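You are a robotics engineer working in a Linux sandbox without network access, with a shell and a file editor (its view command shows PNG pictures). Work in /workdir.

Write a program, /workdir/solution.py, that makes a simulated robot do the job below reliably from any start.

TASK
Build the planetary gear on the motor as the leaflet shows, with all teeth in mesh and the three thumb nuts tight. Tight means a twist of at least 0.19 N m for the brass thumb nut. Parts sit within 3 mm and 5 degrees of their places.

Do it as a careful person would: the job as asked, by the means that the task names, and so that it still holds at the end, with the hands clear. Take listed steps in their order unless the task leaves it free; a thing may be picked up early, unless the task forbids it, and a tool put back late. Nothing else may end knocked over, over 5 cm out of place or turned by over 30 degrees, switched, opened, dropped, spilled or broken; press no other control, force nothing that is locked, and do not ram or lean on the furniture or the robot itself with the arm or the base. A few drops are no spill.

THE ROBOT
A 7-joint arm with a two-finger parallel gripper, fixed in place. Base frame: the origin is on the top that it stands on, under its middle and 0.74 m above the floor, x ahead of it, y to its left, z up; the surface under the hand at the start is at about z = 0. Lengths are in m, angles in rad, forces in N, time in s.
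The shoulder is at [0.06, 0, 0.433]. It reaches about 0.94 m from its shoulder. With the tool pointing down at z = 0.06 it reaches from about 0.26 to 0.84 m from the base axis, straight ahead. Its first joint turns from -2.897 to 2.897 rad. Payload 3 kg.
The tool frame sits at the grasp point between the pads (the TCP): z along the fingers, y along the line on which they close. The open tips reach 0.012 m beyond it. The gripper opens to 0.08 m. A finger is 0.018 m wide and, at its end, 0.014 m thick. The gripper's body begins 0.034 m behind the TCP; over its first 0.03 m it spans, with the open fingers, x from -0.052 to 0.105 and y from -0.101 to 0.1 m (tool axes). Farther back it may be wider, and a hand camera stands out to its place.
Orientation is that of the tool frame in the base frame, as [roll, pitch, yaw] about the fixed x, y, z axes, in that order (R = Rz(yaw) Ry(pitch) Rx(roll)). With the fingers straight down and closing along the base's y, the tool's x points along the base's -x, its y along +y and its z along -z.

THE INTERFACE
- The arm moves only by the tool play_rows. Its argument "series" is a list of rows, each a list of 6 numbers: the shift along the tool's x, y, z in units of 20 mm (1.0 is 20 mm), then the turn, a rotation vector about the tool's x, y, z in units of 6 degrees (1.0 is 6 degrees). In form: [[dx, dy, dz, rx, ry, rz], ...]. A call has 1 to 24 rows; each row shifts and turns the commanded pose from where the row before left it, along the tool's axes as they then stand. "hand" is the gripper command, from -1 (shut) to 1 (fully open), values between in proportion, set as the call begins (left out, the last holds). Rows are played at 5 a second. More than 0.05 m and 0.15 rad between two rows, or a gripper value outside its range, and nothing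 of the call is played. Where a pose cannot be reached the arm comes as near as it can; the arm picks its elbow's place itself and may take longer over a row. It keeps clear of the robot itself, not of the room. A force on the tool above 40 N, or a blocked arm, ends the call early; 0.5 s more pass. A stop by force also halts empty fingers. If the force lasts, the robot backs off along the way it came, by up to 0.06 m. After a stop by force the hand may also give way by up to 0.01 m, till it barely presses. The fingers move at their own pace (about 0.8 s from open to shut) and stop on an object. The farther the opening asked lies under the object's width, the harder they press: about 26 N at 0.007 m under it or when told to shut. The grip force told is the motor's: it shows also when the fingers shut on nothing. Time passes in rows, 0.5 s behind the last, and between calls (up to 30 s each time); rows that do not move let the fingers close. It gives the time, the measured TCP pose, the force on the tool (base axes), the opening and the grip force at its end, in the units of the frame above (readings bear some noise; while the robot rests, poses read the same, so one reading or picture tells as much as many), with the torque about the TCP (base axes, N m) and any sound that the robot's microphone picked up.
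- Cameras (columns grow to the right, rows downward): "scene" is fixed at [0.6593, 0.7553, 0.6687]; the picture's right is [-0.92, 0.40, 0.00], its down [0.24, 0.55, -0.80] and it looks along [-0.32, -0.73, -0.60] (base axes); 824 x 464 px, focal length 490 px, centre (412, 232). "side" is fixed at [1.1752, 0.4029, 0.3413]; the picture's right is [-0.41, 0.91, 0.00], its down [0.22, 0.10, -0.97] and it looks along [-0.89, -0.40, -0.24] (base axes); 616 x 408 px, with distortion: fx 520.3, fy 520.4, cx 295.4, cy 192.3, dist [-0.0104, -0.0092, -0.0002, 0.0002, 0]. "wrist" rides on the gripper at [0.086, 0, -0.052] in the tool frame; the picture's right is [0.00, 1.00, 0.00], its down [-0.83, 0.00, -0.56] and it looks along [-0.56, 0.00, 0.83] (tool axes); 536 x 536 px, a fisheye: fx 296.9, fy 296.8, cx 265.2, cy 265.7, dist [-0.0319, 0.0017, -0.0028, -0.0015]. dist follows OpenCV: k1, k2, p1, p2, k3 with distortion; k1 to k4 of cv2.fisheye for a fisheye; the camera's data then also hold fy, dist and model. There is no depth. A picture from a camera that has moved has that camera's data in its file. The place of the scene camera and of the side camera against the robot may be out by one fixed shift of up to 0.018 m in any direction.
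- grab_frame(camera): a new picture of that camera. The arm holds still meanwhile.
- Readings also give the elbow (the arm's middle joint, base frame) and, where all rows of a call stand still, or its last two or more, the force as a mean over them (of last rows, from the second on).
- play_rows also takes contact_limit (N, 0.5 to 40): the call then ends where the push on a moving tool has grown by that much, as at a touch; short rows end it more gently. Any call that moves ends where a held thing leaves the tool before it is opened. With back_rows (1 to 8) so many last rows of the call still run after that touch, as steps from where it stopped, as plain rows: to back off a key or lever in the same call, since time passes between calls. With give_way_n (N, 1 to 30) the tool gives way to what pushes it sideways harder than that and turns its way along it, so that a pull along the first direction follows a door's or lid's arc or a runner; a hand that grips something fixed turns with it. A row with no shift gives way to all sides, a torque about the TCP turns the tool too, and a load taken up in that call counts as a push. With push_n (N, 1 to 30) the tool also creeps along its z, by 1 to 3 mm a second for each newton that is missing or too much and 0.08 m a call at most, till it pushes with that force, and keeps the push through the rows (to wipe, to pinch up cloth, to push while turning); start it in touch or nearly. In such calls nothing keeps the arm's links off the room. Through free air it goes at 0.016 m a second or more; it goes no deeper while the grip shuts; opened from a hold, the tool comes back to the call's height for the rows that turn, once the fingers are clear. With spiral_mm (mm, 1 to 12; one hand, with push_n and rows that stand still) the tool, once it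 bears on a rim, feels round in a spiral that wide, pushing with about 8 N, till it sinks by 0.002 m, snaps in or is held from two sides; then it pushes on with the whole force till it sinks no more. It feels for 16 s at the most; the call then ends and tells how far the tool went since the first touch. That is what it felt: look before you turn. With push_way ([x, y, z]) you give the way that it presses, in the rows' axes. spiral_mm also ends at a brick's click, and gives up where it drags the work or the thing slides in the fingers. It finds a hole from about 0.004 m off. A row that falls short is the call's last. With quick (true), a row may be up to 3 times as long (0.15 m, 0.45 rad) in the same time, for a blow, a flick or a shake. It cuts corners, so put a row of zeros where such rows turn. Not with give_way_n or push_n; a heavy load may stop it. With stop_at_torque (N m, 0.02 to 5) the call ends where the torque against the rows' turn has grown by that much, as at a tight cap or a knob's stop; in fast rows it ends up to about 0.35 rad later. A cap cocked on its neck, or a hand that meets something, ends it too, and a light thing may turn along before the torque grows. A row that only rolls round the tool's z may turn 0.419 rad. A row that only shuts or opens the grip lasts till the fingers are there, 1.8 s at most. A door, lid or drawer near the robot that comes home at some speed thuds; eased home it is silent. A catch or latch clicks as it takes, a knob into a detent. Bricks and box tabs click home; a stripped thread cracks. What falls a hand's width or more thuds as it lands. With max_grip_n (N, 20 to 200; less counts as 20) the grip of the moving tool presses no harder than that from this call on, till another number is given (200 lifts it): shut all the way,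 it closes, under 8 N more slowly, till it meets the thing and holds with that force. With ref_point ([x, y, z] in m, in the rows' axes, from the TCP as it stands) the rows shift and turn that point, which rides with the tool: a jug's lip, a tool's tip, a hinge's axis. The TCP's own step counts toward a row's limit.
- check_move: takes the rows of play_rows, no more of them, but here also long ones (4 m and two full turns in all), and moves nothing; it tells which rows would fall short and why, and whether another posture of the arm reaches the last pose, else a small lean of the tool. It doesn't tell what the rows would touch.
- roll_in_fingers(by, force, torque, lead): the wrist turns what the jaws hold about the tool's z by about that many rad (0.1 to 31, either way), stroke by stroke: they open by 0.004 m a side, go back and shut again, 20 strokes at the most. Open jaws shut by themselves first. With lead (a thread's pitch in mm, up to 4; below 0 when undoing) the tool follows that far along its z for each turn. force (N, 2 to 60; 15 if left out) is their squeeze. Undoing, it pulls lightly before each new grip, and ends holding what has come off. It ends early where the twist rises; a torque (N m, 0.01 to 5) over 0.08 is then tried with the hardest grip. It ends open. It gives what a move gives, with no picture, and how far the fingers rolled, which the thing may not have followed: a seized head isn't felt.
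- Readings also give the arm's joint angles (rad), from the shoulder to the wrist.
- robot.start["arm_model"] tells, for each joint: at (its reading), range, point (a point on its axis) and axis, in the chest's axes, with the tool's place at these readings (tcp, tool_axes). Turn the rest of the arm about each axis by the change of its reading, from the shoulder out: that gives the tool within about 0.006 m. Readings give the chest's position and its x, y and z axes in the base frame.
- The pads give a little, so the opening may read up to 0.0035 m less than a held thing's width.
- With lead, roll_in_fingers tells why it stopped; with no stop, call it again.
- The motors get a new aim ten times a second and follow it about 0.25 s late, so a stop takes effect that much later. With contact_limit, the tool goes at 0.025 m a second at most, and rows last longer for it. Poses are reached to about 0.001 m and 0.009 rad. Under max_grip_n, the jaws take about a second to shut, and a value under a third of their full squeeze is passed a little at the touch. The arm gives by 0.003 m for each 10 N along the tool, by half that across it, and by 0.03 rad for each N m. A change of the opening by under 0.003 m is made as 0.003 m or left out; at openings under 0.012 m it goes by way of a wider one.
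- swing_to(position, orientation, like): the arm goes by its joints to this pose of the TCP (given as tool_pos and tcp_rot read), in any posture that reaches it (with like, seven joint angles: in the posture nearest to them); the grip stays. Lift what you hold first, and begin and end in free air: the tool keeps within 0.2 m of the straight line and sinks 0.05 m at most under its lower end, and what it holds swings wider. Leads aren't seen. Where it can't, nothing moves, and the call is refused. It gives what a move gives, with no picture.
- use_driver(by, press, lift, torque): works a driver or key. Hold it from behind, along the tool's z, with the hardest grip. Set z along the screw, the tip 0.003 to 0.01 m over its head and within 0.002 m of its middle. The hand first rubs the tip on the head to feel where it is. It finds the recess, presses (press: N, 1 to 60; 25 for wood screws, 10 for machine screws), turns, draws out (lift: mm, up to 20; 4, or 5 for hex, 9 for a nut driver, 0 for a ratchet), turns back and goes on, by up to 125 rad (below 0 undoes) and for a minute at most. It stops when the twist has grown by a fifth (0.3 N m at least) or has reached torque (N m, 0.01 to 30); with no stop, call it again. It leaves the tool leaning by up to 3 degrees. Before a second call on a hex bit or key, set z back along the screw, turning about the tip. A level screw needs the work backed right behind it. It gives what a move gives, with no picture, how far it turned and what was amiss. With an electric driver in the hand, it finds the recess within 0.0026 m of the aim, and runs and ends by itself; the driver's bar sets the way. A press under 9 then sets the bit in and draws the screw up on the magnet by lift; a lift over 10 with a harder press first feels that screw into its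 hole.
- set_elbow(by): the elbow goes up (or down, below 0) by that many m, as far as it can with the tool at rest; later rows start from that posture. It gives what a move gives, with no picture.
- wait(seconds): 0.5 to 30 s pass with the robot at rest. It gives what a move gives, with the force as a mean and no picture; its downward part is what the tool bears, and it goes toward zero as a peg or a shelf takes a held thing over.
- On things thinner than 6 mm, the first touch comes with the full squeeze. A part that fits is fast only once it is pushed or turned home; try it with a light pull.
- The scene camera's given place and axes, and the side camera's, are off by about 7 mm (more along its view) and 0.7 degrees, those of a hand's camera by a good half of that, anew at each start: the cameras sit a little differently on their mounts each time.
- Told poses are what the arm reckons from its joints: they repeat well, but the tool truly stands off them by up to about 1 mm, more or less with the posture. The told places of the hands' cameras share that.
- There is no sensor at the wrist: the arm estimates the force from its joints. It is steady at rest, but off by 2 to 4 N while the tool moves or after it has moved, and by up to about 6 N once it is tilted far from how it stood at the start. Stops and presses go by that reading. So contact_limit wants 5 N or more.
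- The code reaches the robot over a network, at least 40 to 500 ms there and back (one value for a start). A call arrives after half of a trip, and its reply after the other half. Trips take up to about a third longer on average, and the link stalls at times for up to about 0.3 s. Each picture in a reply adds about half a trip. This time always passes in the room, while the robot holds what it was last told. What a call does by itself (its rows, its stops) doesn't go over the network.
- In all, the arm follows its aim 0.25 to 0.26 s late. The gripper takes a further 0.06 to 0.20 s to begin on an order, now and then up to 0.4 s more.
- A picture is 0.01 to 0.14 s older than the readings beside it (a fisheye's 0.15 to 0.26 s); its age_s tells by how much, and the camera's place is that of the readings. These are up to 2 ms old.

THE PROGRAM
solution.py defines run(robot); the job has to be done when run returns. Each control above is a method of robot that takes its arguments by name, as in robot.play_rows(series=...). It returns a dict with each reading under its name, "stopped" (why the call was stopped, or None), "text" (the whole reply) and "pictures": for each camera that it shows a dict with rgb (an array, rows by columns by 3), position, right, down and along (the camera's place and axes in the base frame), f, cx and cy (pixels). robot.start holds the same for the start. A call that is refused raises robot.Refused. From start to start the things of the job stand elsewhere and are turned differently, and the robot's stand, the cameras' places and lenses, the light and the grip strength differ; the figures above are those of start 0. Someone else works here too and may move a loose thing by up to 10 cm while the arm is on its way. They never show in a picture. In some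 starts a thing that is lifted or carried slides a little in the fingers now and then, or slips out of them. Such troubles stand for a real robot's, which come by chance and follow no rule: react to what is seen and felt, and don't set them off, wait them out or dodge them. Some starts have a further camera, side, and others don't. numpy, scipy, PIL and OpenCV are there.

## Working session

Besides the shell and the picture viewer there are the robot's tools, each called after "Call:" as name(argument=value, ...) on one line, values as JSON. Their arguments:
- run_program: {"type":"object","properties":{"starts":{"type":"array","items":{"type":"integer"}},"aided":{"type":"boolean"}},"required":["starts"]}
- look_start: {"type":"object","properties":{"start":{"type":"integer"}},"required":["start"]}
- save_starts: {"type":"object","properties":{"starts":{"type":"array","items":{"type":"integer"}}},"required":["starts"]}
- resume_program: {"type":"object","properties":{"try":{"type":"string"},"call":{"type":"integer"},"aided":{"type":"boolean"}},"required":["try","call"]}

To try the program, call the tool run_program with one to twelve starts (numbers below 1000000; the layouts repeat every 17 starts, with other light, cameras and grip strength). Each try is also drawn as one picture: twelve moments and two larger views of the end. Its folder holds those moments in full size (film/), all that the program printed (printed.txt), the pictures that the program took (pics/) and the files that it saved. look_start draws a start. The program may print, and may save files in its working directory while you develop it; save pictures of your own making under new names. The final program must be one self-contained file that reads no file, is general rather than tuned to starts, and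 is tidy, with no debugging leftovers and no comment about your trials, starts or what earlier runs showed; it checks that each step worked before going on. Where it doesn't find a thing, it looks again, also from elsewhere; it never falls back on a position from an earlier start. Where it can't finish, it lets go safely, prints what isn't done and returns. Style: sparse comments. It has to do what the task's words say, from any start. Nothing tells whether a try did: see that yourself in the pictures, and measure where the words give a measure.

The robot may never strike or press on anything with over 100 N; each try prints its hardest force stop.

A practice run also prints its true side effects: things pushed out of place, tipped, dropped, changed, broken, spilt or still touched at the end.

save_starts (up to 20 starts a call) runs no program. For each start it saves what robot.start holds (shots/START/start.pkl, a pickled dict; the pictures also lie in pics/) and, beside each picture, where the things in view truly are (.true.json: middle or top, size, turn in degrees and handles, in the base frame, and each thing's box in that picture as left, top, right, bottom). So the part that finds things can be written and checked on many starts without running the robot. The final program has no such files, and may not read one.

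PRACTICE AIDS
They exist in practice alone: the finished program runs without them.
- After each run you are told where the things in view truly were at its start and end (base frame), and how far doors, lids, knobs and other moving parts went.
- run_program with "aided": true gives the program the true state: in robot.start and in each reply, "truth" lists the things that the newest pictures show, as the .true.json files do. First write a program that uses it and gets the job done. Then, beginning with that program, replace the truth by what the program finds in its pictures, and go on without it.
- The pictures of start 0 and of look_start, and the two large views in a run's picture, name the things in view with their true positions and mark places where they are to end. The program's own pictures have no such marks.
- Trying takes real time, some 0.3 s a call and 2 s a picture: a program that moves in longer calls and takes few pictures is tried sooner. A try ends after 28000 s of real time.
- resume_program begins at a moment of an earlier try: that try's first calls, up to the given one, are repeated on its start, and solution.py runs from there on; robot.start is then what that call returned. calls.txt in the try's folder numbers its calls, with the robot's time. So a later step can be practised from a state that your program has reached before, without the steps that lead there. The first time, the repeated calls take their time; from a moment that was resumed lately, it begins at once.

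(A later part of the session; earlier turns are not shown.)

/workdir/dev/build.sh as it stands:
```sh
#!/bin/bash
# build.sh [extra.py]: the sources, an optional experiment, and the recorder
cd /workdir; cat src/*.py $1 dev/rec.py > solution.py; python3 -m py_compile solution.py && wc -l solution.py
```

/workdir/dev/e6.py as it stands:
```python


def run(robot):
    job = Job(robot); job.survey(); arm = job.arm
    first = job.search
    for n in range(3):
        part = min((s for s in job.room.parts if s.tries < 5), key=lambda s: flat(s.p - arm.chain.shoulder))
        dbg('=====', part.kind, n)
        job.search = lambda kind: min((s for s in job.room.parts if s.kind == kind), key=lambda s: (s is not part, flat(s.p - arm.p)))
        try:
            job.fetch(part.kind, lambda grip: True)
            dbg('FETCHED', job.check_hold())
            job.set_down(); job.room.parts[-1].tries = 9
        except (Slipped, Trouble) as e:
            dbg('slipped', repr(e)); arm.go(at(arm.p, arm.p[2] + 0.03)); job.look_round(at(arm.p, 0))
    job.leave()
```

```bash
cd /workdir; cat src/d_arm.py src/g_plan.py
```

```text
GRIP_FORCE = 38
SHORT = 'out of reach'
TWIST, TWISTED = 1.7, (0, 2.2, -2.2)


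class Trouble(Exception):
    """The job cannot go on."""


class Slipped(Exception):
    """The part has left the fingers."""


def between(a, b, t):
    return a[0] + (b[0] - a[0]) * t, a[1] @ turn(rotvec(a[1].T @ b[1]) * t)


def apart(a, b):
    return np.linalg.norm(b[0] - a[0]), np.linalg.norm(rotvec(a[1].T @ b[1]))


def twisted(q):
    return abs(q[4]) > TWIST


def steps(a, b, step, angle):
    n = int(max(1, *np.ceil(np.divide(apart(a, b), (step, angle)))))
    return [between(a, b, (k + 1) / n) for k in range(n)]


class Chain:
    """The arm's kinematics."""

    def __init__(self, start):
        model, chest = start['arm_model'], np.array(start['chest position'])
        self.zero = np.array(model['at'])
        self.low, self.high = np.array(model['range']).T + [[0.05], [-0.05]]
        self.low[6] += 0.2
        self.high[6] -= 0.2
        self.points = np.array(model['point']) + chest
        self.axes = np.array(model['axis']) / np.linalg.norm(model['axis'], axis=1)[:, None]
        self.skew = np.array([np.cross(np.eye(3), a) for a in self.axes])
        self.tcp = np.array(model['tcp']) + chest
        self.tool = Rotation.from_matrix(np.array(model['tool_axes']).T).as_matrix()
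        self.shoulder = self.points[0]

    def pose(self, q):
        d = (q - self.zero)[:, None, None]
        steps = np.eye(3) + np.sin(d) * self.skew + (1 - np.cos(d)) * (self.skew @ self.skew)
        R, t, points, axes = np.eye(3), np.zeros(3), [], []
        for S, p, a in zip(steps, self.points, self.axes):
            points.append(R @ p + t)
            axes.append(R @ a)
            R, t = R @ S, t + R @ (p - S @ p)
        return R @ self.tcp + t, R @ self.tool, np.array(points), np.array(axes)

    def joints(self, p, R, twist=0.0):
        """Joint angles for a pose, elbow up, or None. With a twist the wrist is turned over, to reach near the base."""
        azimuth, reach = heading(p - self.shoulder), flat(p - self.shoulder)
        bend = np.interp(reach, (0.25, 0.5, 0.8), (2.9, 2.3, 1.0))
        roll = wrap(azimuth + TAU * 3 / 8 - heading(R[:, 1]) - twist) - TAU / 8
        return self.near(p, R, np.array([azimuth + 0.15 * twist, 0.6, 0, bend, twist, np.pi - 0.6 - bend, roll]))

    def near(self, p, R, q):
        """Joint angles for a pose in the posture of q, or None."""
        over = twisted(q)
        q = np.clip(q, self.low, self.high)
        for _ in range(30):
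            now, B, points, axes = self.pose(q)
            error = np.r_[p - now, 0.3 * rotvec(R @ B.T)]
            if np.linalg.norm(error) < 2e-4:
                return q if over == twisted(q) and abs(q[2]) < 1 else None
            ease = np.array([1, 1, 0.3 * over, 1, 1, 1, 1])
            for _ in range(2):
                J = np.r_[np.cross(axes, now - points).T, 0.3 * axes.T] * ease
                step = ease * (J.T @ np.linalg.solve(J @ J.T + 1e-5 * np.eye(6), error))
                stuck = (q <= self.low) & (step < 0) | (q >= self.high) & (step > 0)
                if not (over and stuck.any()):
                    break
                ease = ease * ~stuck
            q = np.clip(q + step * min(1, 0.4 / (abs(step).max() + 1e-9)), self.low, self.high)
        return None


class Arm:
    """Moves to poses in the base frame; aim is the commanded pose, p and R the measured one."""

    def __init__(self, robot):
        self.robot = robot
        self.chain = Chain(robot.start)
        self.held = self.top = None
        self.mount = np.zeros(6)
        self.read(robot.start)
        self.aim = self.p, self.R

    def read(self, reply):
        self.p = np.array(reply['tool_pos'])
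        self.R = Rotation.from_euler('xyz', reply['tcp_rot']).as_matrix()
        self.q = np.array(reply['joint angles'])
        self.width, self.grip = reply['gripper_width'], reply['gripper_force']
        self.force = np.array(reply['ft_force'])
        stopped = reply.get('stopped') or next((key for key in reply if key.startswith(SHORT)), None)
        if stopped:
            self.aim = self.p, self.R
        if self.held and self.width < self.held.width - 0.004:
            held, self.held = self.held, None
            raise Slipped(held.pose((self.p, self.R)))
        return stopped

    def posture(self):
        """The joints for the aim, without the drift of the elbow; or None."""
        return self.q if twisted(self.q) else self.chain.joints(*self.aim)

    def follow(self, poses, step=0.04, angle=0.14, rest=1, width=None, **options):
        """Straight lines through the poses. Returns why the arm stopped early, or None."""
        way = [self.aim]
        for pose in poses:
            way += steps(way[-1], pose, step, angle)
        way += way[-1:] * rest
        if width is not None:
            options['hand'] = float(np.clip(width / 0.04 - 1, -1, 1))
        for i in range(0, len(way) - 1, 24):
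            leg = way[i:i + 25]
            rows = [np.r_[a[1].T @ (b[0] - a[0]) / 0.02, rotvec(a[1].T @ b[1]) / np.radians(6)].tolist()
                    for a, b in zip(leg, leg[1:])]
            self.aim = leg[-1]
            stopped = self.read(self.robot.play_rows(series=rows, **options))
            if stopped and "row's line" in stopped:
                line = [between(a, b, t) for a, b in zip(leg, leg[1:]) for t in np.linspace(0, 1, 9)]
                self.aim = min(line, key=lambda pose: np.linalg.norm(pose[0] - self.p))
            if stopped:
                return stopped
        return None

    def go(self, p, R=None, **options):
        return self.follow([(np.array(p, float), self.aim[1] if R is None else R)], **options)

    def glide(self, q):
        """Follows the arc that the tool takes when the joints go evenly to q."""
        return self.follow([self.chain.pose(k)[:2] for k in np.linspace(self.q, q, 8)[1:]], step=0.025, rest=0)

    def feel(self, **options):
        """Presses on along the tool, feeling round for the hole."""
        self.follow([], rest=2, **options)
        self.aim = self.p, self.R

    def shut(self):
        self.follow([], rest=3, width=0.0, max_grip_n=GRIP_FORCE)

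    def open(self, width):
        self.held = None
        for _ in range(4):
            self.follow([], rest=3, width=width)
            if abs(self.width - width) < 0.0032:
                return
        raise Trouble('the fingers do not open')

    def roll(self, **options):
        """Turns what the fingers hold, stroke by stroke. Returns whether the twist rose to the torque asked for."""
        self.held = None
        stopped = self.read(self.robot.roll_in_fingers(**options))
        self.aim = self.p, self.R
        return 'twist' in (stopped or '')

    def swing(self, p, R, q):
        orientation = Rotation.from_matrix(R).as_euler('xyz').tolist()
        try:
            reply = self.robot.swing_to(position=p.tolist(), orientation=orientation, like=q.tolist())
        except self.robot.Refused as refusal:
            return str(refusal) or 'refused'
        self.aim = p, R
        return self.read(reply)

    def look(self):
        cam = Cam(self.robot.grab_frame(camera='wrist')['pictures']['wrist'])
        top, share = top_colour(cam.rgb)
        if self.top is None or share > 0.3:
            self.top = top
        cam.prepare(self.top)
        cam.tool, cam.width = (self.p, cam.R @ CAMERA_AXES.T), self.width
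        return cam.mounted(self.mount)


TIP = 0.0123
WALL = 0.0493
GRIP_WIDTH = dict(bush=0.012, sun=0.0346, planet=0.0336, ring=0.0139, retainer=0.022, nut=0.025)
GRIP_HEIGHT = dict(bush=0.020, sun=0.021, planet=0.019, ring=0.016, retainer=0.0142, nut=0.0155)
HOVER = (0.17, 0.24, 0.33)


def lattice(xs, ys, zs):
    return np.stack(np.meshgrid(xs, ys, zs), -1).reshape(-1, 3)


ACROSS = np.linspace(-0.103, 0.103, 21)
BODY = np.vstack([lattice([-0.022, 0, 0.022], ACROSS, [-0.035]), lattice([-0.025, 0.025], ACROSS, [-0.05]),
                  lattice([-0.028, 0.028], ACROSS, [-0.066]), lattice([-0.032, 0.032], ACROSS[::2], [-0.088, -0.11]),
                  lattice([-0.053, -0.04], [-0.018, 0, 0.018], [-0.046, -0.065, -0.085]),
                  lattice([0.08, 0.1], [-0.014, 0.014], [-0.05]), lattice([0.113], [-0.014, 0.014], [-0.068, -0.088]),
                  lattice([0.045, 0.065], [0], [-0.07]),
                  hoops(0.085, (-0.125, -0.15)), hoops(0.06, (-0.18, -0.22, -0.26, -0.3), 12)])


def lowest(lean):
    """The least height of the TCP that keeps the fingertips off the top."""
    return 0.0018 + TIP * np.cos(lean) + 0.009 * abs(np.sin(lean))


def fingers(width):
    side = np.vstack([lattice([-0.009, 0, 0.009], width / 2 + np.array([0, 0.007, 0.014]), [TIP, 0.0]),
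                      lattice([-0.011, 0.011], width / 2 + np.array([0.005, 0.028]), [-0.012, -0.03])])
    return np.vstack([side, side * [1, -1, 1]])


def shell(kind):
    """Points on a part, from the middle of its top face."""
    rim = RIMS[kind][0][0]
    rim = rim[::len(rim) // 24]
    return np.vstack([rim, rim - HEIGHT[kind] * UP])


def part_gap(part, P):
    gap = drum_gap(P, part.p, RADIUS[part.kind], HEIGHT[part.kind])
    if part.kind == 'retainer' and part.yaw is not None:
        low, high = np.array([0, -0.011, -1]), np.array([0.056, 0.011, HEIGHT['retainer']])
        gap = np.min([box_gap((P - part.p) @ turn((part.yaw + k * TAU / 3) * UP), low, high) for k in range(3)], 0)
    return gap


class Planner:
    """Finds ways and grips that keep the arm, the hand and its load clear of the room."""

    def __init__(self, chain, room):
        self.chain, self.room = chain, room

    def room_for(self, pose, width, load=None, skip=None):
        """The least gap beyond the safety margins; below 0 the pose is not clear."""
        (p, R), room = pose, self.room
        body, tips = p + BODY @ R.T, p + fingers(width) @ R.T
        P = np.vstack([body, tips])
        gaps = [body[:, 2].min() - 0.004, room.motor_gap(P).min() - 0.004,
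                room.leaflet_gap(P).min() - 0.008, room.stand_gap(P).min() - 0.004]
        low = P[P[:, 2] < 0.03]
        if load is not None:
            Q = p + load @ R.T
            gaps += [room.motor_gap(Q).min() - 0.002, room.leaflet_gap(Q).min(), room.stand_gap(Q).min()]
            low = np.vstack([low, Q[Q[:, 2] < 0.03]])
        if len(low):
            gaps += [part_gap(s, low).min() - 0.003 for s in room.parts if s is not skip and flat(s.p - p) < 0.25]
        return min(gaps) + (skip.slack if skip else 0.0)

    def arm_room(self, q):
        _, _, points, _ = self.chain.pose(q)
        P = points[4] + np.outer(np.linspace(0, 1, 6), points[3] - points[4])
        return self.room.leaflet_gap(P).min() - 0.085

    def clear(self, a, b, *hand, **options):
        """Whether the straight line from a to b is clear, or at least gets no tighter than a is."""
        floor = min(0.0, self.room_for(a, *hand, **options) - 0.0005)
        return all(self.room_for(pose, *hand, **options) >= floor for pose in steps(a, b, 0.015, 0.12))

    def joints_along(self, way, q):
        """The joints at the end of straight lines through the poses, or None."""
        for a, b in zip(way, way[1:]):
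            for pose in steps(a, b, 0.045, 0.36):
                q = None if q is None else self.chain.near(*pose, q)
                if q is None or self.arm_room(q) < 0:
                    return None
        return q

    def ways_up(self, pose, height, *hand, **options):
        """Clear ways from a pose to free air."""
        p, R = pose
        if p[2] > height - 0.012:
            yield [pose]
            return
        outward = unit(heading(p - self.chain.shoulder))
        ways = [UP, -R[:, 2] / abs(R[2, 2])]
        firsts = ways[:1 + (R[2, 2] > -0.999)]
        ways = firsts + [UP + 0.6 * outward, UP + 1.2 * outward, UP - 0.5 * self.room.leaflet_axes[:, 0], UP - 0.5 * outward]
        if flat(p - self.chain.shoulder) < 0.24:
            ways.sort(key=lambda way: -way @ outward)
        for first in firsts:
            middle = p + first * max(0.045 - p[2], 0.0), R
            for way in ways if self.clear(pose, middle, *hand, **options) else ():
                top = middle[0] + way * (height - middle[0][2]), R
                if self.room_for(top, *hand, **options) > 0.02 and self.clear(middle, top, *hand, **options):
                    yield [pose, middle, top]

    def exits(self, pose, q, height, *hand, **options):
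        """The ways to free air that the arm can follow from the joints q, each with the joints at its end."""
        for way in self.ways_up(pose, height, *hand, **options):
            end = self.joints_along(way, q)
            if end is not None:
                yield way, end

    def way_up(self, *where, **options):
        return next(self.exits(*where, **options), None)

    def swing_clear(self, q0, q1, *hand):
        for t in np.linspace(0, 1, 4 + int(abs(q1 - q0).max() / 0.2)):
            q = q0 + (q1 - q0) * t
            pose = self.chain.pose(q)[:2]
            if self.room_for(pose, *hand) < 0.018 or self.arm_room(q) < 0 or pose[0][2] < 0.14:
                return False
        return True

    def unwindings(self, q, *hand):
        """Clear ways from a twisted posture in free air to a plain one, each by two sets of joints."""
        for aside in sorted(np.arange(-1.8, 1.9, 0.3), key=abs):
            ready = np.r_[q[0] + aside, q[1:3], q[3] - 0.25, q[4], np.copysign(0.45, q[5]), q[6]]
            plain = ready * [1, 1, 1, 1, 0, 1, 1]
            if abs(ready[0]) < 2.2 and self.swing_clear(q, ready, *hand) and self.swing_clear(ready, plain, *hand):
                yield ready, plain

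    def reach(self, pose, *hand, twist=0.0, **options):
        """The joints for a clear pose that can be come at from free air, or None."""
        if self.room_for(pose, *hand, **options) < 0:
            return None
        q = self.chain.joints(*pose, twist)
        if q is None or self.arm_room(q) < 0 or self.way_up(pose, q, HOVER[0], *hand, **options) is None:
            return None
        return q


class Grip:
    """A way to hold a part: the tool's yaw and lean and the TCP's place, all from the part's own axes.
    A grip that is not final serves only to bring the part to a better place."""

    def __init__(self, kind, yaw, lean, offset, final=True):
        self.kind, self.final = kind, final and lean == 0
        self.R = down(yaw) @ turn([0, lean, 0])
        self.offset = at(offset, max(GRIP_HEIGHT[kind], lowest(lean)))
        self.offset[:2] -= 0.004 * self.R[:2, 2]

    def pose(self, p, yaw):
        A = turn(yaw * UP)
        return at(p, 0.0) + A @ self.offset, A @ self.R

    def load(self):
        return (shell(self.kind) + HEIGHT[self.kind] * UP - self.offset) @ self.R


def grips(kind, lean):
    if kind == 'ring':
        return [Grip(kind, yaw, lean, (WALL, 0)) for yaw in (TAU / 4, -TAU / 4)]
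    if kind == 'retainer':
        return [Grip(kind, yaw, lean, (r, 0), r < 0.03) for r in (0.02, 0.045) for yaw in (np.pi, 0)]
    if kind == 'sun':
        # Set off towards one pin, the fingers pass the bushes on the other two.
        return [Grip(kind, k * TAU / 12, lean, (1, 0, -1, 0)[k % 4] * 0.003 * unit(k * TAU / 12), k % 2 == 0)
                for k in range(12)]
    return [Grip(kind, TAU / 24 if kind == 'planet' else 0, lean, (0, 0))]


def like_yaws(kind, yaw):
    """The turns under which a part is the same."""
    return [yaw] if kind == 'sun' else yaw + np.arange(0, TAU - 1e-6, PERIOD[kind])
```

```bash
cd /workdir; cat src/h_bench.py
```

```text
LEANS = (0, -0.15, 0.15, -0.3, 0.3, -0.4, 0.4, -0.5, 0.5, -0.58, 0.6, 0.75, 0.85)
# Ways to look at a place: the camera's extra height, the slant of its sight and the tool's lean.
VIEWS = [(0, 0.25, 0), (0, 0.6, 0), (0.06, 0.3, 0), (0.06, 0.7, 0), (0.06, 0.5, 0.3), (0.04, -0.3, 0.6),
         (0.04, -0.5, 0.85), (0.08, -0.6, 0.85), (0.14, 0.5, 0), (0.14, 0.8, 0.3)]
PLAY = 0.012


class Held:
    """A part in the fingers, in the tool's axes."""

    def __init__(self, kind, x, tool, width=None):
        p, R = tool
        self.kind, self.width = kind, width
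        self.p, self.A = R.T @ (x[:3] - p), R.T @ attitude(x)
        self.load = self.p + shell(kind) @ self.A.T

    def pose(self, tool):
        p, R = tool
        A = R @ self.A
        return np.r_[p + R @ self.p, heading(A[:, 0]), -A[1, 2], A[0, 2]]

    def tool(self, p, z, yaw):
        """The tool pose that holds the part level, with its underside at z."""
        R = turn(yaw * UP) @ self.A.T
        return at(p, z + HEIGHT[self.kind]) - R @ self.p, R


class Bench:
    """Looks the top over, and moves about on it."""

    def __init__(self, robot):
        self.robot, self.arm = robot, Arm(robot)
        self.room = self.plan = self.centre = self.pins = self.lost = None
        self.overviews = []

    def travel(self, pose, q=None, skip=None):
        """Brings the tool to a clear pose. Returns whether it got there."""
        arm, plan = self.arm, self.plan
        hand = arm.width, arm.held.load if arm.held else None
        q = arm.chain.joints(*pose) if q is None else arm.chain.near(*pose, q)
        if q is None:
            return False
        if np.linalg.norm(pose[0] - arm.p) < 0.15 and plan.clear(arm.aim, pose, *hand, skip=skip):
            end = plan.joints_along([arm.aim, pose], arm.posture())
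            if end is not None and abs(end - q).max() < 0.3 and abs(end - arm.q).max() < 0.8:
                if not arm.follow([pose], step=0.02) and self.arrived():
                    return True
        misses = 0
        for height in HOVER:
            for way, end in itertools.islice(plan.exits(pose, q, height, *hand, skip=skip), 2):
                if not (self.rise(height, *hand, skip=skip) and self.cross(way[-1], end, hand, height == HOVER[-1])):
                    break
                stopped = arm.follow(way[-2::-1], step=0.03)
                misses += 1
                if not (stopped or '').startswith(SHORT) or misses == 3:
                    return not stopped and self.arrived()
        return False

    def rise(self, height, *hand, skip=None):
        """Lifts the tool to free air. Returns whether it got there."""
        arm, plan = self.arm, self.plan
        up = plan.way_up(arm.aim, arm.posture(), height, *hand, skip=skip)
        if up and not arm.follow(up[0][1:], step=0.03, rest=0):
            return True
        way = min(plan.ways_up(arm.aim, height, *hand, skip=skip), default=None,
                  key=lambda way: abs(flat(way[-1][0] - arm.chain.shoulder) - 0.4))
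        return way is not None and not arm.follow(way[1:], step=0.03, rest=0)

    def cross(self, pose, q, hand, high):
        """Goes through free air to a pose with the joints q; a load is carried gently. Returns whether it got there."""
        arm, plan = self.arm, self.plan
        for k in next(plan.unwindings(arm.q, *hand), ()) if twisted(arm.q) else ():
            arm.glide(k)
        if twisted(q) and not twisted(arm.q):
            any(self.travel(arm.chain.pose(k)[:2], k) and not arm.swing(*arm.chain.pose(ready)[:2], ready)
                for ready, k in itertools.islice(plan.unwindings(q, *hand), 4))
        plain = not (twisted(arm.q) or twisted(q))
        if not (plain and high or plan.swing_clear(arm.q, q, *hand)):
            return False
        if plain and arm.held:
            arm.glide(q)
        return not arm.swing(*pose, q) or plain and self.arrived(pose)

    def arrived(self, pose=None):
        return np.less(apart((self.arm.p, self.arm.R), pose or self.arm.aim), (0.003, 0.03)).all()

    def view(self, pose):
        """A picture from this pose, if it is clear and within reach."""
        q = self.plan.reach(pose, self.arm.width)
        return self.arm.look() if q is not None and self.travel(pose, q) else None

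    def pictures_over(self, p):
        """Pictures from high over p, with the hand turned four ways."""
        arm, cams = self.arm, []
        arm.follow([(at(arm.p, max(arm.p[2], 0.35)), arm.R), (at(p, 0.35), arm.R)], rest=0)
        for yaw in np.radians([90, 180, 270, 360]):
            pose = at(p, 0.35), down(heading(p - arm.chain.shoulder) + yaw)
            q = arm.chain.joints(*pose)
            if q is not None and not (arm.swing(*pose, q) or arm.follow([])):
                cams.append(arm.look())
        for cam in cams:
            cam.prepare(arm.top)
        return cams

    def find_motor(self):
        """Pictures from over the motor, and its place and turn. Its outline also tells how the camera sits on the hand."""
        scene = Cam(self.robot.start['pictures']['scene'])
        scene.prepare(top_colour(scene.rgb)[0])
        p = spot_motor(scene)[1]
        for elsewhere in 0.5 * unit([0, 0.9, -0.9, 0.45, -0.45]):
            cams = self.pictures_over(p)
            score, centre, yaw = max((spot_motor(cam, p, 0.25) for cam in cams), key=lambda found: found[0], default=(0, p, 0))
            if score > 0.4 and flat(centre - p) > 0.1:
                cams = self.pictures_over(centre)
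            if score > 0.4 and cams:
                centre, yaw, _, mount, share = calibrate(cams, centre, yaw, None, self.arm.mount, (8, 5, 3, 2))
                dbg('motor', score, centre, yaw, share)
                if share > 0.35:
                    self.arm.mount = mount
                    return cams, centre, yaw
            p = elsewhere
        raise Trouble('the motor is not to be found')

    def find_leaflet(self, cams, centre):
        for side in (1, -1, None):
            score, leaflet, back = spot_leaflet([cam.mounted(self.arm.mount) for cam in cams], centre)
            dbg('high', centre, np.pi / 4, 0.0, 'leaflet', score, leaflet, back)
            if score > 0.25:
                return leaflet, back
            if side:
                cams = cams + self.pictures_over(centre + 0.15 * unit(heading(centre) + side * TAU / 4))
        raise Trouble('the leaflet is not to be found')

    def survey(self):
        """Finds the motor, its pins, the leaflet and the loose parts."""
        arm = self.arm
        cams, centre, yaw = self.find_motor()
        self.room = Room(centre, yaw, *self.find_leaflet(cams, centre))
        self.plan = Planner(arm.chain, self.room)
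        ahead = heading(centre - arm.chain.shoulder)
        aside = [(at(centre + 0.16 * unit(ahead + s * 1.3), 0.34), down(ahead + np.pi + s * 0.9)) for s in (1, -1)]
        cams += filter(None, map(self.view, aside))
        near = [(at(centre - 0.015 * unit(a), 0.15), down(a)) for a in ahead + np.radians(np.arange(360, 89, -45))]
        close = list(filter(None, map(self.view, near)))
        centre, yaw, _, arm.mount, _ = calibrate(cams + close, centre, yaw, None, arm.mount, (6, 3))
        pin = spot_pins([cam.mounted(arm.mount) for cam in close], centre)
        centre, yaw, pin, arm.mount, share = calibrate(cams + close, centre, yaw, pin, arm.mount, (3, 2, 1.5))
        if share < 0.45 or len(close) < 3:
            raise Trouble('the motor cannot be measured')
        pins = pin + np.arange(3) * TAU / 3
        self.pins = np.roll(pins, -np.argmin(abs(wrap(pins - yaw, TAU / 4))))
        self.room.motor = self.centre = centre
        dbg('close', len(close), centre, np.degrees(yaw), np.degrees(self.pins), arm.mount, share)
        self.overviews = [cam.mounted(arm.mount) for cam in cams]
        self.chart(self.overviews, centre, 0.62)

    def chart(self, cams, around, half):
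        """Brings the list of loose parts up to date with what these pictures show."""
        room = self.room
        found = merged([part for cam in cams for part in spot_parts(cam, room, around, half, self.lost)])
        room.parts = [s for s in room.parts if not any(gone(cam, room, s) for cam in cams)]
        for part in found:
            if all(flat(part.p - s.p) > 0.018 for s in room.parts):
                room.parts.append(part)
                dbg('new', part.kind, part.p[:2], round(part.weight))

    def view_poses(self, p, low):
        """Poses from which the camera looks down on p, the steepest first."""
        ahead = heading(p - self.arm.chain.shoulder)
        yaws = ahead + np.pi + np.radians([0, 30, -30, 60, -60, 90, -90, 120, -120, 150, -150, 180])
        for (more, slant, lean), yaw in itertools.product(VIEWS, yaws):
            R = down(yaw) @ turn([0, lean, 0])
            eye = at(p, low + more) + (low + more) * np.tan(slant) * unit(yaw)
            sight = np.linspace(eye, at(p, 0.02), 12)
            if self.room.motor_gap(sight).min() > 0.012 and self.room.leaflet_gap(sight).min() > 0.012:
                yield eye - R @ CAMERA_PLACE, R

    def views(self, p, low, count):
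        """Pictures of p from different sides."""
        sides = []
        for pose in self.view_poses(p, low):
            cam = all(flat(pose[1][:, 0] - side) > 1.2 for side in sides) and self.view(pose)
            if cam:
                yield cam
                sides.append(pose[1][:, 0])
            if len(sides) == count:
                return

    def look_round(self, p):
        self.chart(list(self.views(p, 0.28, 2)), p, 0.3)

    def inspect(self, part):
        """Looks at a part from above and notes its place and how it lies. Returns whether it is there."""
        kind, cams, good, part.tilt = part.kind, [], [], 0.0
        for cam in self.views(part.p, 0.115 if kind in SMALL else 0.17, 3):
            self.chart([cam], part.p, 0.13)
            if part not in self.room.parts:
                return False
            cams.append(cam)
            x, share = locate('collar', cam, part.p, HEIGHT[kind], 0.01) if kind == 'nut' else (None, 0.0)
            dbg('collar', x, share)
            if share > 0.58:
                part.p, part.tilt = at(x, 0.0), np.pi
                break
            x, share = locate(kind, cam, part.p, HEIGHT[kind], 0.014)
            dbg('inspect', kind, part.p[:2], x, share)
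            if share > 0.5:
                good.append(cam)
                part.p, part.yaw, clear = at(x, 0.0), x[3], 1.0
                if kind == 'sun':
                    part.yaw, clear = flat_side(good, x)
                    dbg('flat', np.degrees(part.yaw), clear)
                if clear > 0.1 and (share > 0.75 or self.lost != kind) and (self.lost, len(cams)) != ('nut', 1):
                    return True
        lying = kind in SMALL and on_side(kind, cams, self.room, part.p)
        if lying:
            (part.p, part.yaw), part.tilt = lying, TAU / 4
        return bool(good or part.tilt)
```

```bash
cd /workdir; cat src/i_job.py
```

```text
SEAT = dict(bush=DECK, sun=DECK, planet=DECK, ring=DECK, retainer=DECK + 0.019, nut=DECK + 0.029)
ENTRY = dict(bush=PIN_TOP, sun=0.0885, planet=0.091, ring=0.090, retainer=PIN_TOP, nut=PIN_TOP)
TWISTS = dict(sun=[4, -4, 8, -8], planet=[2, -2, 4, -4, 7, -7, 10, -10], ring=[0.6, -0.6, 1.2, -1.2, 2, -2, 3, -3],
              retainer=[0.7, -0.7, 1.5, -1.5])
TIPS = [(-0.58, 0.85), (0.85, -0.58), (-0.5, 0.85), (0.75, -0.58)] + [(lean, lean) for lean in LEANS]
ABOVE = 0.124
PITCH = 0.001
TIGHT = 0.19


class Hands(Bench):
    """Takes parts from the top and sets them down."""

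    def choose_grip(self, part, fits):
        """The best grip that is clear on the top; fits tells whether a grip can also set the part in its place."""
        plan, width = self.plan, GRIP_WIDTH[part.kind]
        twists = TWISTED if flat(part.p - plan.chain.shoulder) < 0.55 else (0,)
        ways = sorted(itertools.product(LEANS, twists), key=lambda way: (abs(way[1]), abs(way[0])))
        for part.slack, (lean, twist) in itertools.product((0.0, 0.003), ways):
            options = []
            for grip in grips(part.kind, lean):
                final = grip.final and fits(grip)
                for yaw in like_yaws(part.kind, part.yaw):
                    pose = grip.pose(part.p, yaw)
                    gap, side = plan.room_for(pose, width + PLAY, skip=part), heading(pose[1][:, 0])
                    key = lean, twist, round(side / 0.6)
                    if gap >= 0 and key not in part.failed:
                        cost = 0.05 * abs(wrap(side - heading(self.arm.R[:, 0]))) - 30 * min(gap, 0.015) - final
                        options.append((cost, key, final, grip, yaw, pose))
            for _, key, final, grip, yaw, pose in sorted(options, key=lambda option: option[0]):
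                q = plan.reach(pose, width + PLAY, twist=twist, skip=part)
                if q is not None and plan.way_up(pose, q, HOVER[0], width, grip.load(), skip=part):
                    part.failed.add(key)
                    dbg('grip', key, final, part.slack, q)
                    return grip, yaw, q, final
        part.failed.clear()
        return None

    def take(self, part, grip, yaw, q):
        """Grips a part and lifts it a little. Returns whether it is in the fingers."""
        arm, kind, width = self.arm, part.kind, GRIP_WIDTH[part.kind]
        arm.open(width + PLAY)
        way = self.plan.way_up(grip.pose(part.p, yaw), q, HOVER[0], width + PLAY, skip=part)[0]
        if not self.travel(way[1], q, part):
            return False
        x, share = locate(kind, arm.look(), part.p, HEIGHT[kind], 0.004)
        dbg('before', x, share)
        if share < 0.35:
            return False
        yaw += wrap(x[3] - yaw, PERIOD[kind]) * (kind not in ROUND)
        p, R = grip.pose(x, yaw)
        if not arm.follow([(way[1][0] + p - way[0][0], R), (p, R)], step=0.004, contact_limit=8):
            self.close_on(kind, np.r_[x[:3], yaw, 0, 0], p)
        if arm.held:
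            self.room.parts.remove(part)
        arm.go(way[1][0], step=0.01)
        return bool(arm.held)

    def close_on(self, kind, x, p):
        """Shuts the fingers on a part at x and notes how it sits in them, or opens again."""
        arm = self.arm
        arm.shut()
        cam = arm.look()
        x[:2] += arm.R[:2, 1] * ((arm.p - p) @ arm.R[:, 1])
        x, share = fit_part(kind, [cam], x, reaches=(4, 2.5, 1.5))
        dbg('gripped', x, share, arm.width)
        if abs(arm.width - GRIP_WIDTH[kind] + 0.001) < 0.0025 and share > 0.3:
            arm.held = Held(kind, x, cam.tool, arm.width)
        else:
            arm.open(GRIP_WIDTH[kind] + PLAY)

    def check_hold(self):
        """Measures anew how the part sits in the fingers. Returns whether it is still held well."""
        arm, held = self.arm, self.arm.held
        cam = arm.look()
        x0 = held.pose(cam.tool)
        x, share = fit_part(held.kind, [cam], x0)
        if share < 0.6 or flat(x - x0) > 0.0005:
            slides = np.outer(np.arange(-0.004, 0.0091, 0.0005), [0, 0, -1, 0, 0, 0])
            start = max(x0 + slides, key=lambda x: agreement(held.kind, cam, x))
            x, share = fit_part(held.kind, [cam], start, shift=0.0002, rise=0.002, tilt=0.01, reaches=(4, 2.5, 1.5))
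        dbg('in hand', (x - x0) * 1000, share)
        if share < 0.45:
            return False
        arm.held = Held(held.kind, x, cam.tool, held.width)
        return arm.held.p[2] < TIP - 0.003 and flat(x[4:]) < 0.08

    def free_places(self, kind):
        """Bare spots of the top with room all round them, the best first."""
        room = self.room
        P = plane(self.centre, 0.0, 0.4, 0.02)
        green = np.max([in_sight(cam, P) * cam.sample(greenness(cv2.blur(cam.img, (3, 3))), P) for cam in self.overviews], 0)
        bare = cv2.blur(green.astype(np.float32), (9, 9)) > 0.9
        free = np.min([room.motor_gap(P) - 0.06, room.leaflet_gap(P) - 0.1, room.stand_gap(P) - 0.1,
                       0.14 - abs(flat(P - self.arm.chain.shoulder) - 0.45)]
                      + [flat(P - s.p) - RADIUS[s.kind] - 0.02 for s in room.parts], 0) - RADIUS[kind]
        cost = 0.04 * flat(P - self.centre) + 0.08 * flat(P - self.arm.p) - np.minimum(free, 0.04) + ~bare
        return P.reshape(-1, 3)[np.argsort(cost.ravel())[:30]]

    def set_down(self):
        """Sets the held part down where it can be taken from any side."""
        arm, held = self.arm, self.arm.held
        for p in self.free_places(held.kind):
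            across = wrap(heading(p - arm.chain.shoulder) + TAU / 4 - heading(arm.aim[1][:, 1]), np.pi)
            for yaw in held.pose(arm.aim)[3] + across + np.radians([0, 180, 45, -45, 135, -135, 90, -90]):
                low, R = held.tool(p, 0.0, yaw)
                if self.plan.reach((low, R), arm.width + PLAY, held.load) is None or not self.travel((low + 0.03 * UP, R)):
                    continue
                if not arm.go(low + 0.01 * UP, step=0.005, rest=0, contact_limit=8):
                    arm.go(low - 0.001 * UP, step=0.001, contact_limit=6)
                arm.open(arm.width + PLAY)
                arm.go(low + 0.03 * UP, step=0.01)
                self.room.parts.append(Part(held.kind, p))
                return
        raise Trouble(f'there is no free place for the {held.kind}')

    def tip_up(self, part):
        """Gives a fallen part a quarter turn towards upright, or brings it to where there is room for that."""
        arm, plan, kind = self.arm, self.plan, part.kind
        lying, width = part.tilt < np.pi, GRIP_WIDTH[kind] + PLAY
        yaws = part.yaw + np.array([0, np.pi][:1 + (kind != 'nut')]) if lying else np.arange(12) * TAU / 12
        for (lean, end), yaw in itertools.product(TIPS, yaws):
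            body = drum(kind) @ turn(part.tilt * unit(yaw + TAU / 4)).T
            body += at(part.p, -body[:, 2].min())
            R = down(yaw + np.pi * (lean > end)) @ turn([0, lean, 0])
            p = at(part.p + 0.0045 * lying * unit(yaw) - 0.004 * R[:, 2], max(lowest(lean), lying * RADIUS[kind] + 0.003))
            load, key = (body - p) @ R, (lean, end, round(yaw / 0.6))
            q = None if key in part.failed else plan.reach((p, R), width, skip=part)
            if q is None:
                continue
            part.failed.add(key)
            dbg('tip', kind, part.p, part.tilt, yaw, lean, end)
            arm.open(width)
            way = plan.way_up((p, R), q, HOVER[0], width, skip=part)[0]
            if self.travel(way[1], q, part) and not arm.follow(way[:1], step=0.004, contact_limit=8):
                arm.shut()
                if abs(arm.width - GRIP_WIDTH[kind] + 0.001) < 0.003:
                    B = down(0) @ turn([0, end, 0])
                    z = max(lowest(end) + 0.0005, -(load @ B[2]).min())
                    arm.held = Held(kind, np.r_[0, 0, HEIGHT[kind], 0, 0, 0], (z * UP - 0.006 * at(B[:, 2], 0), B), arm.width)
                    self.room.parts.remove(part)
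                else:
                    arm.open(width)
            arm.go(way[1][0], step=0.01)
            return self.set_down() if arm.held else None
        part.failed.clear()

    def search(self, kind):
        """The loose part of a kind that has been tried least; if there is none to hope for, the top is searched."""
        spots = [self.centre + r * unit(a) for r in (0.2, 0.4) for a in np.arange(6) * TAU / 6 + 2.6 * r]
        spots = [p for p in spots if self.room.leaflet_gap(p) > 0.02 and 0.2 < flat(p) < 0.9]
        for p in spots + [None]:
            parts = [s for s in self.room.parts if s.kind == kind or kind == 'nut' and s.kind in SMALL]
            part = min(parts, key=lambda s: (s.tries + 2 * (s.kind != kind), flat(s.p - self.centre)), default=None)
            if part and (part.tries != 4 or p is None):
                part.kind = kind
                return part
            if p is not None:
                self.lost = kind
                self.look_round(p)
        raise Trouble(f'no {kind} is to be found')

    def fetch(self, kind, fits):
        """Takes a part of this kind with a grip that fits its place on the motor."""
        for _ in range(16):
            part = self.search(kind)
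            part.tries += 1
            if not self.inspect(part):
                self.room.parts = [s for s in self.room.parts if s is not part]
                self.look_round(part.p)
                for s in self.room.parts:
                    s.tries += part.tries * (flat(s.p - part.p) < 0.018)
            elif part.tilt:
                self.lost = kind
                self.tip_up(part)
            else:
                choice = self.choose_grip(part, fits)
                if choice and self.take(part, *choice[:3]):
                    if choice[3]:
                        return
                    self.set_down()
        raise Trouble(f'no {kind} can be taken')


class Job(Hands):
    """Mounts the parts on the motor."""

    def __init__(self, robot):
        super().__init__(robot)
        self.phase, self.tight = dict(sun=[], planet=[]), False

    def place(self, kind, n):
        """Where the n-th part of a kind belongs, and the turns that it may have there."""
        pin = self.pins[n]
        p = self.centre + PIN_CIRCLE * unit(pin) * (COUNT[kind] == 3)
        if kind == 'sun':
            return p, [pin]
        if kind == 'planet':
            return p, pin - TAU / 24 - self.phase['sun'][-1] + np.array([np.pi, 0])
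        if kind == 'ring':
            return p, self.pins + TAU / 6 + heading(unit(12 * np.array(self.phase['planet'])).sum(0)) / 36
        if kind == 'nut':
            return p, [heading(p - self.arm.chain.shoulder) + TAU * 5 / 8]
        return p, self.pins if kind == 'retainer' else [pin + np.pi, pin]

    def way_in(self, held, p, yaws):
        """The turn for which the hand is clear of the leaflet and within reach over the place, or None."""
        options = []
        for yaw in yaws:
            q = self.plan.reach(held.tool(p, ABOVE, yaw), GRIP_WIDTH[held.kind], held.load)
            if q is not None:
                options.append((abs(q[4]) + 0.1 * len(options), yaw))
        return min(options)[1] if options else None

    def bring(self, p, yaw):
        """Carries the held part over its place; it is turned and checked beside the motor. Returns whether it is there."""
        arm, plan = self.arm, self.plan
        hand, over = (arm.width, arm.held.load), arm.held.tool(p, ABOVE, yaw)
        for side in heading(arm.p - self.centre) + np.radians([0, 30, -30, 60, -60, 90, -90, 135, -135, 180]):
            beside = arm.held.tool(self.centre + (0.1 + RADIUS[arm.held.kind]) * unit(side), ABOVE, yaw)
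            q = plan.reach(beside, *hand)
            if plan.joints_along([beside, over], q) is not None and plan.clear(beside, over, *hand):
                break
        else:
            beside = over
        if not (self.travel(beside) and self.check_hold()):
            return False
        return not arm.follow([arm.held.tool(p, ABOVE, yaw)], step=0.02) and self.arrived()

    def height(self):
        """The height of the held part's underside."""
        return self.arm.held.pose((self.arm.p, self.arm.R))[2] - HEIGHT[self.arm.held.kind]

    def line_up(self, p, z, yaw):
        """Lowers the held part to z in free air, steering out the arm's slack."""
        arm, trim = self.arm, np.zeros(6)
        for level in np.r_[z + 0.007, z + 0.004, z + 0.002, z + 0.001, z]:
            goal = arm.held.tool(p, level, yaw)
            if arm.go(goal[0] + trim[:3], turn(trim[3:]) @ goal[1], step=0.003, rest=0, contact_limit=8):
                return
            trim += 0.6 * np.r_[at(goal[0] - arm.p, 0), rotvec(goal[1] @ arm.R.T)]
        dbg('lined up', (goal[0] - arm.p) * 1000, rotvec(goal[1] @ arm.R.T))

    def sink(self, z):
        """Lowers the held part to z, or until it is held up. Returns whether it got there."""
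        arm = self.arm
        for _ in range(8):
            before = self.height()
            goal = max(z, before - 0.013)
            step = 0.0006 if before > ENTRY[arm.held.kind] - 0.002 else 0.001
            held_up = arm.go(arm.aim[0] - (before - goal) * UP, step=step, rest=0, contact_limit=8) or arm.force[2] > 7
            dbg('sink', round(self.height() * 1000, 1), bool(held_up))
            if arm.force[2] > 7:
                arm.go(at(arm.aim[0], arm.p[2]), rest=0)
            if self.height() < z + 0.0008:
                return True
            if held_up and self.height() > before - 0.0003:
                return False
        return False

    def insert(self, p, yaw):
        """Works the held part down to its seat. Returns whether it got there."""
        arm, kind = self.arm, self.arm.held.kind
        low = SEAT[kind] + 0.0008
        self.line_up(p, ENTRY[kind] + 0.002, yaw)
        for twist in [0, None] + TWISTS.get(kind, []) + [None]:
            dbg('twist', twist)
            if twist is None:
                arm.feel(push_n=8, spiral_mm=1.5)
            elif twist:
                arm.follow([(arm.aim[0] + 0.0012 * UP, arm.aim[1]),
                            arm.held.tool(p, self.height() + 0.0012, yaw + np.radians(twist))], angle=0.05, rest=0)
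            there = self.sink(low)
            if there and kind in SMALL:
                return True
            # A part may have slid in the fingers, and a wide one may have tilted in them.
            held, level = arm.held, self.check_hold()
            if level and self.height() < low + 0.0012:
                return True
            if not level:
                arm.held = held
            if there and not level:
                arm.go(held.tool(p, ENTRY[kind] + 0.012, yaw)[0], step=0.004)
                if not self.check_hold():
                    return False
                self.line_up(p, ENTRY[kind] + 0.002, yaw)
        return False

    def measure(self, kind, p):
        """The pose of a level part at its place, at whatever height it rests; None if there is none."""
        ahead = heading(p - self.arm.chain.shoulder)
        cams = [self.view((at(p, 0.155), down(ahead + a))) for a in np.radians([105, 225, 345])]
        cams = list(filter(None, cams))
        found = [locate(kind, cam, p, z, 0.003)[0] for cam in cams[:2]
                 for z in np.arange(SEAT[kind], PIN_TOP + 0.001, 0.0015) + HEIGHT[kind]]
        x = max(found, key=lambda x: sum(agreement(kind, cam, x) for cam in cams), default=None)
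        if x is None:
            return None
        x, share = fit_part(kind, cams, x, rise=0.002)
        dbg('measured', kind, (x[:3] - at(p, SEAT[kind] + HEIGHT[kind])) * 1000, share)
        return x if share > 0.45 and flat(x[:3] - p) < 0.005 else None

    def judge(self, kind, p):
        """The pose of the part that the fingers have left at this place, or None."""
        arm = self.arm
        arm.go(at(arm.aim[0], max(arm.aim[0][2], 0.145)), step=0.015)
        x, share = locate(kind, arm.look(), p, SEAT[kind] + HEIGHT[kind], 0.002)
        dbg('placed', kind, (x[:2] - p[:2]) * 1000, share)
        return x if share > 0.55 and flat(x[:3] - p) < 0.0011 else self.measure(kind, p)

    def regrip(self, kind, x, yaws):
        """Takes up a part that rests above its seat. Returns whether it is in the fingers."""
        arm = self.arm
        arm.open(GRIP_WIDTH[kind] + 0.008)
        for yaw, grip in itertools.product(yaws, grips(kind, 0)):
            yaw += wrap(x[3] - yaw, PERIOD[kind]) * (kind not in ROUND)
            p, R = grip.pose(x, yaw)
            p[2] += x[2] - HEIGHT[kind]
            if grip.final and self.travel((at(p, 0.155), R)):
                if not arm.go(p, step=0.004, contact_limit=8):
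                    self.close_on(kind, np.r_[x[:3], yaw, 0, 0], p)
                arm.go(p + (ABOVE + HEIGHT[kind] - x[2]) * UP, step=0.004)
                return bool(arm.held)
        return False

    def roll(self, p, yaw, **options):
        """Turns the nut in the fingers and leaves the hand over it. Returns whether the twist rose as asked."""
        arm = self.arm
        rose = arm.roll(**options)
        arm.open(GRIP_WIDTH['nut'] + PLAY)
        arm.go(at(arm.aim[0], 0.14), step=0.01)
        if not self.travel((at(p, 0.14), down(yaw))):
            raise Trouble('the hand does not get back over the nut')
        return rose

    def screw(self, p, yaw):
        """Runs the held nut down its pin. Returns whether it has come near its seat."""
        arm = self.arm
        self.line_up(p, PIN_TOP + 0.002, yaw)
        self.sink(PIN_TOP - 0.002)
        left = PIN_TOP - SEAT['nut']
        for force in (20,) + (GRIP_FORCE,) * 5:
            self.roll(p, yaw, by=min(left / PITCH * TAU + 1, 17), force=force, torque=0.3, lead=PITCH * 1000)
            cam, top = arm.look(), SEAT['nut'] + HEIGHT['nut']
            x = max((np.r_[at(p, top + z), 0, 0, 0] for z in np.arange(0, 0.008, 0.0005)), key=lambda x: agreement('nut', cam, x))
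            x, share = fit_part('nut', [cam], x, shift=0.0003, rise=0.002)
            dbg('nut', x[:3] * 1000, share)
            left = max(x[2] - top, 0.0)
            if share < 0.45 or arm.go(at(p, SEAT['nut'] + GRIP_HEIGHT['nut'] + left), step=0.005, contact_limit=8):
                return False
            if left < 0.0007:
                return True
        return False

    def tighten(self, p, yaw):
        """Turns the nut on with the hardest grip. Returns whether it holds the twist that makes it tight."""
        arm, p, stalls = self.arm, at(p, SEAT['nut'] + GRIP_HEIGHT['nut']), 0
        for _ in range(30):
            arm.go(p, down(yaw + 0.8), step=0.01)
            arm.shut()
            widths, strokes = [], np.interp(arm.grip, (21, 32), (11, 4))
            for a in (0.4, 0.0, -0.4, -0.8):
                arm.go(p, down(yaw + a), angle=0.41 if stalls % 3 == 2 else 0.07, rest=0)
                widths.append(arm.width)
            # Once the nut stands, the pads ride over its corners.
            stalls = stalls + 1 if np.ptp(widths) > 0.00015 else max(stalls - 1, 0)
            dbg('stroke', np.array(widths) * 1000, stalls)
            arm.open(GRIP_WIDTH['nut'] + PLAY)
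            if stalls >= strokes:
                arm.go(p, down(yaw))
                if self.roll(p, yaw, by=2.0, force=GRIP_FORCE, torque=TIGHT + 0.01):
                    return True
        return False

    def read_phases(self):
        """Notes how the teeth of the mounted gears stand."""
        cam = self.view((at(self.centre, 0.15), down(heading(self.centre - self.arm.chain.shoulder) + TAU * 5 / 8)))
        for kind, phases in self.phase.items():
            for n in range(len(phases) if cam else 0):
                x, share = locate(kind, cam, self.place(kind, n)[0], DECK + HEIGHT[kind], 0.002)
                if share > 0.5:
                    phases[n] = wrap(x[3] - self.pins[n] - (kind == 'planet') * TAU / 24, TAU / 12)
        dbg('phases', self.phase)

    def fit_in(self, kind, p, yaws):
        """Brings the held part to its seat and lets go, or sets it down again. Returns whether it is on the motor."""
        arm = self.arm
        yaw = self.way_in(arm.held, p, yaws)
        if yaw is not None and self.bring(p, yaw):
            if kind == 'nut':
                self.tight = self.screw(p, yaw) and self.tighten(p, yaw)
                return True
            if self.insert(p, yaw):
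                arm.open(arm.width + 0.008)
                return True
            arm.go(at(arm.aim[0], arm.held.tool(p, ABOVE, yaw)[0][2]), step=0.005)
        self.set_down()
        return False

    def mount(self, kind, n):
        """Mounts the n-th part of a kind."""
        arm, x = self.arm, None

        def fits(grip):
            return self.way_in(Held(kind, np.r_[0, 0, HEIGHT[kind], 0, 0, 0], grip.pose((0, 0), 0)), p, yaws) is not None

        self.tight, self.lost = False, self.lost if self.lost == kind else None
        for _ in range(8):
            if kind in ('planet', 'ring') and x is None:
                self.read_phases()
            p, yaws = self.place(kind, n)
            try:
                if x is None:
                    self.fetch(kind, fits)
                elif not self.regrip(kind, x, yaws):
                    x = self.measure(kind, p)
                    continue
                x = self.judge(kind, p) if self.fit_in(kind, p, yaws) else None
            except Slipped as slip:
                dbg('slipped', slip.args[0])
                self.lost = kind
                arm.go(at(arm.p, max(arm.p[2] + 0.03, 0.145 * (flat(arm.p - self.centre) < 0.1))), step=0.01)
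                self.look_round(at(slip.args[0], 0.0))
                x = self.measure(kind, p) if flat(slip.args[0][:3] - p) < 0.02 else None
            if x is not None and x[2] < SEAT[kind] + HEIGHT[kind] + 0.0018:
                if kind in self.phase:
                    self.phase[kind].append(0.0)
                if kind == 'nut' and not self.tight:
                    raise Trouble('the nut does not get tight')
                return
        raise Trouble(f'the {kind} does not go on')

    def leave(self):
        """Sets down what the fingers hold and takes the hand clear."""
        arm = self.arm
        if self.plan is None:
            return
        try:
            if arm.held:
                self.set_down()
        except (Trouble, Slipped):
            if arm.held:
                arm.go(at(arm.aim[0], 0.0), step=0.004, contact_limit=6)
                arm.open(arm.width + PLAY)
        if not self.rise(HOVER[1], arm.width):
            arm.go(arm.aim[0] + 0.05 * UP, step=0.01)


def run(robot):
    job = Job(robot)
    to_do = [(kind, n) for kind in COUNT for n in range(COUNT[kind])]
    for step in [None] + to_do:
        try:
            dbg('=====', *(step or ()))
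            job.mount(*step) if step else job.survey()
            to_do = [other for other in to_do if other != step]
        except (Trouble, robot.Refused) as trouble:
            print(f'Trouble: {trouble}.')
            if not step or step[0] != 'nut' or job.arm.held:
                break
    job.leave()
    if to_do:
        print('Not done:', ', '.join(f'{kind} {n + 1}' for kind, n in to_do))
```

```bash
cd /workdir; dev/build.sh dev/e6.py; cat dev/rec.py dev/brief.py dev/sum.sh dev/slips.py
```

```text
1692 solution.py


import pickle as _pk, traceback as _tb
class _Rec:
    def __init__(s, robot):
        s._r = robot; s.start = robot.start; s.Refused = robot.Refused; s.n = 0; s.last = robot.start; s.log = open('log.txt', 'w'); s.tag = ''
        _pk.dump({k: v for k, v in robot.start.items()}, open('start.pkl', 'wb'))
    def __getattr__(s, name):
        f = getattr(s._r, name)
        def call(**kw):
            s.n += 1
            who = '>'.join(x.name for x in _tb.extract_stack()[:-1] if x.filename.endswith('solution.py') and x.name not in ('run', '_main', 'follow', 'go', '<module>'))
            try: d = f(**kw)
            except Exception as e:
                s.log.write(f'{s.n} {name} {who} REFUSED {e}\n'); s.log.flush(); raise
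            if name == 'grab_frame':
                pics = {k: dict(v, rgb=cv2.imencode('.png', v['rgb'])[1]) for k, v in d['pictures'].items()}
                _pk.dump({'pictures': pics, 'arm': {k: v for k, v in s.last.items() if k != 'pictures'}, 'truth': d.get('truth'), 'who': who}, open(f'p{s.n:04d}.pkl', 'wb'))
                s.log.write(f'{s.n} PIC {who}\n')
            elif name == 'check_move':
                s.log.write(f'{s.n} check {who} {d["text"][:200]!r}\n')
            else:
                s.last = d
                o = {k: v for k, v in kw.items() if k not in ('series', 'position', 'orientation', 'like')}
                extra = {k: v for k, v in d.items() if k not in ('t', 'tool_pos', 'tcp_rot', 'ft_force', 'torque', 'gripper_width', 'gripper_force', 'joint angles', 'elbow', 'chest position', 'chest axes', 'pictures', 'stopped', 'text', 'truth', 'mean force', 'stops so far') and not k.startswith(('joints allow', 'stopped in'))}
                s.log.write(f"{s.n} t{d['t']} {name[:5]} {who} n{len(kw.get('series', []))} {o} p{(np.array(d['tool_pos']) * 1000).round(1).tolist()} r{d['tcp_rot']} F{d.get('mean force', d['ft_force'])} T{d['torque']} w{d['gripper_width']} g{d['gripper_force']} {(d['stopped'] or '')[:110]} {extra or ''}\n")
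            s.log.flush()
            return d
        return call
_main = run
def run(robot):
    global REC
    np.set_printoptions(precision=4, suppress=True, linewidth=200)
    REC = _Rec(robot)
    try: _main(REC)
    except Exception as e:
        REC.log.write('   # EXC ' + _tb.format_exc().replace('\n', '\n   #   ') + '\n'); REC.log.flush(); print('EXC', repr(e))
def dbg(*a):
    REC.log.write('   # ' + ' '.join(str(x) for x in a) + '\n'); REC.log.flush()
import sys,re,glob,itertools
a,_,b=sys.argv[1].partition('_'); L=open(glob.glob(f'/workdir/runs/{int(a):03d}_start{b}')[0]+'/log.txt').read().split('\n')
lo,hi=(int(x) for x in (sys.argv[2:4] or (0,99999))); out=[]; n=0
for l in L:
    w=l.split()
    if not w: continue
    if w[0]!='#': n=int(w[0])
    if not lo<=n<=hi: continue
    if w[0]=='#':
        if len(w)<2: continue
        if w[1]=='=====': out.append(f'\n==({n}) '+' '.join(w[2:]))
        elif w[1]=='grip': out.append(f'G{n}'+''.join(w[2:5]))
        elif w[1] in('inspect','before','gripped'): out.append(f'{w[1][0]}{float(w[-1 if w[1]!="gripped" else -2]):.2f}')
        elif w[1] in('slipped','new','tip','EXC','measured','FETCHED','twist'): out.append('|'+re.sub(r'(\d\.\d{3})\d+',r'\1',' '.join(w[1:]))[:46]+'|')
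    elif 'REFUSED' in l: out.append('REF'+('u' if 'untwist' in l else ''))
    elif 'out of reach' in l:
        p=re.search(r' p\[([^\]]*)\]',l)[1].split(','); out.append('SHORT:'+w[3].split('>')[-1]+('B' if 'body' in l else 'J')+'@'+','.join(str(round(float(x))) for x in p))
    elif 'untwist' in l and 'swing' in w[2]: out.append('UNTW')
print(' '.join(k+(f'x{c}' if (c:=len(list(g)))>1 else '') for k,g in itertools.groupby(out)))
#!/bin/bash
# sum.sh RUN: how each try ended
for d in /workdir/runs/$(printf %03d $1)_*; do echo "${d##*/}: $(grep -c ===== $d/log.txt) steps, twists $(grep -c '# twist [^0]\|# twist 0\.' $d/log.txt), measured $(grep -c '# measured' $d/log.txt), grips $(grep -c '# grip ' $d/log.txt), strokes $(grep -c '# stroke' $d/log.txt), refused $(grep -c REFUSED $d/log.txt), short $(grep -c 'out of reach' $d/log.txt) $(head -c 200 $d/printed.txt | tr '\n' ' ')"; done
import sys,glob,re,numpy as np
for d in sorted(sum((glob.glob(f'/workdir/runs/{int(r):03d}_*') for r in sys.argv[1:]),[])):
    L=open(d+'/log.txt').read().split('\n'); out=[]; kind=''; t0=0; path=0; last=None; picks=0; g=0
    for l in L:
        if l.startswith('   # close'): c=np.array(re.findall(r'-?\d+\.\d*',l)[:2],float)
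        if '=====' in l: kind=(l.split()+[''])[2]
        m=re.match(r'(\d+) t([\d.]+) \S+ (\S+) .* p\[([^\]]*)\]',l)
        if m:
            t=float(m[2]); who=m[3].split('>')[-1]; p=np.array(m[4].split(','),float)
            if last is not None: path+=np.linalg.norm(p-last)
            last=p
            if 'close_on>shut' in m[3]: t0=t; path=0; picks+=1; g=float(re.search(r' g([\d.]+)',l)[1])
        if '# slipped' in l: out.append(f'SLIP {kind} {who} {t-t0:.0f}s {path:.0f}mm r{np.linalg.norm(last[:2]-c*1000):.0f}')
        if '# in hand' in l:
            v=re.findall(r'-?\d+\.\d*(?:e-?\d+)?',l)
            if abs(float(v[2]))>1: out.append(f'slide {kind} {float(v[2]):.1f}')
    print(d[-12:].split('/')[-1],f'g{g:.0f} picks{picks}',*out,sep=' | ')
```

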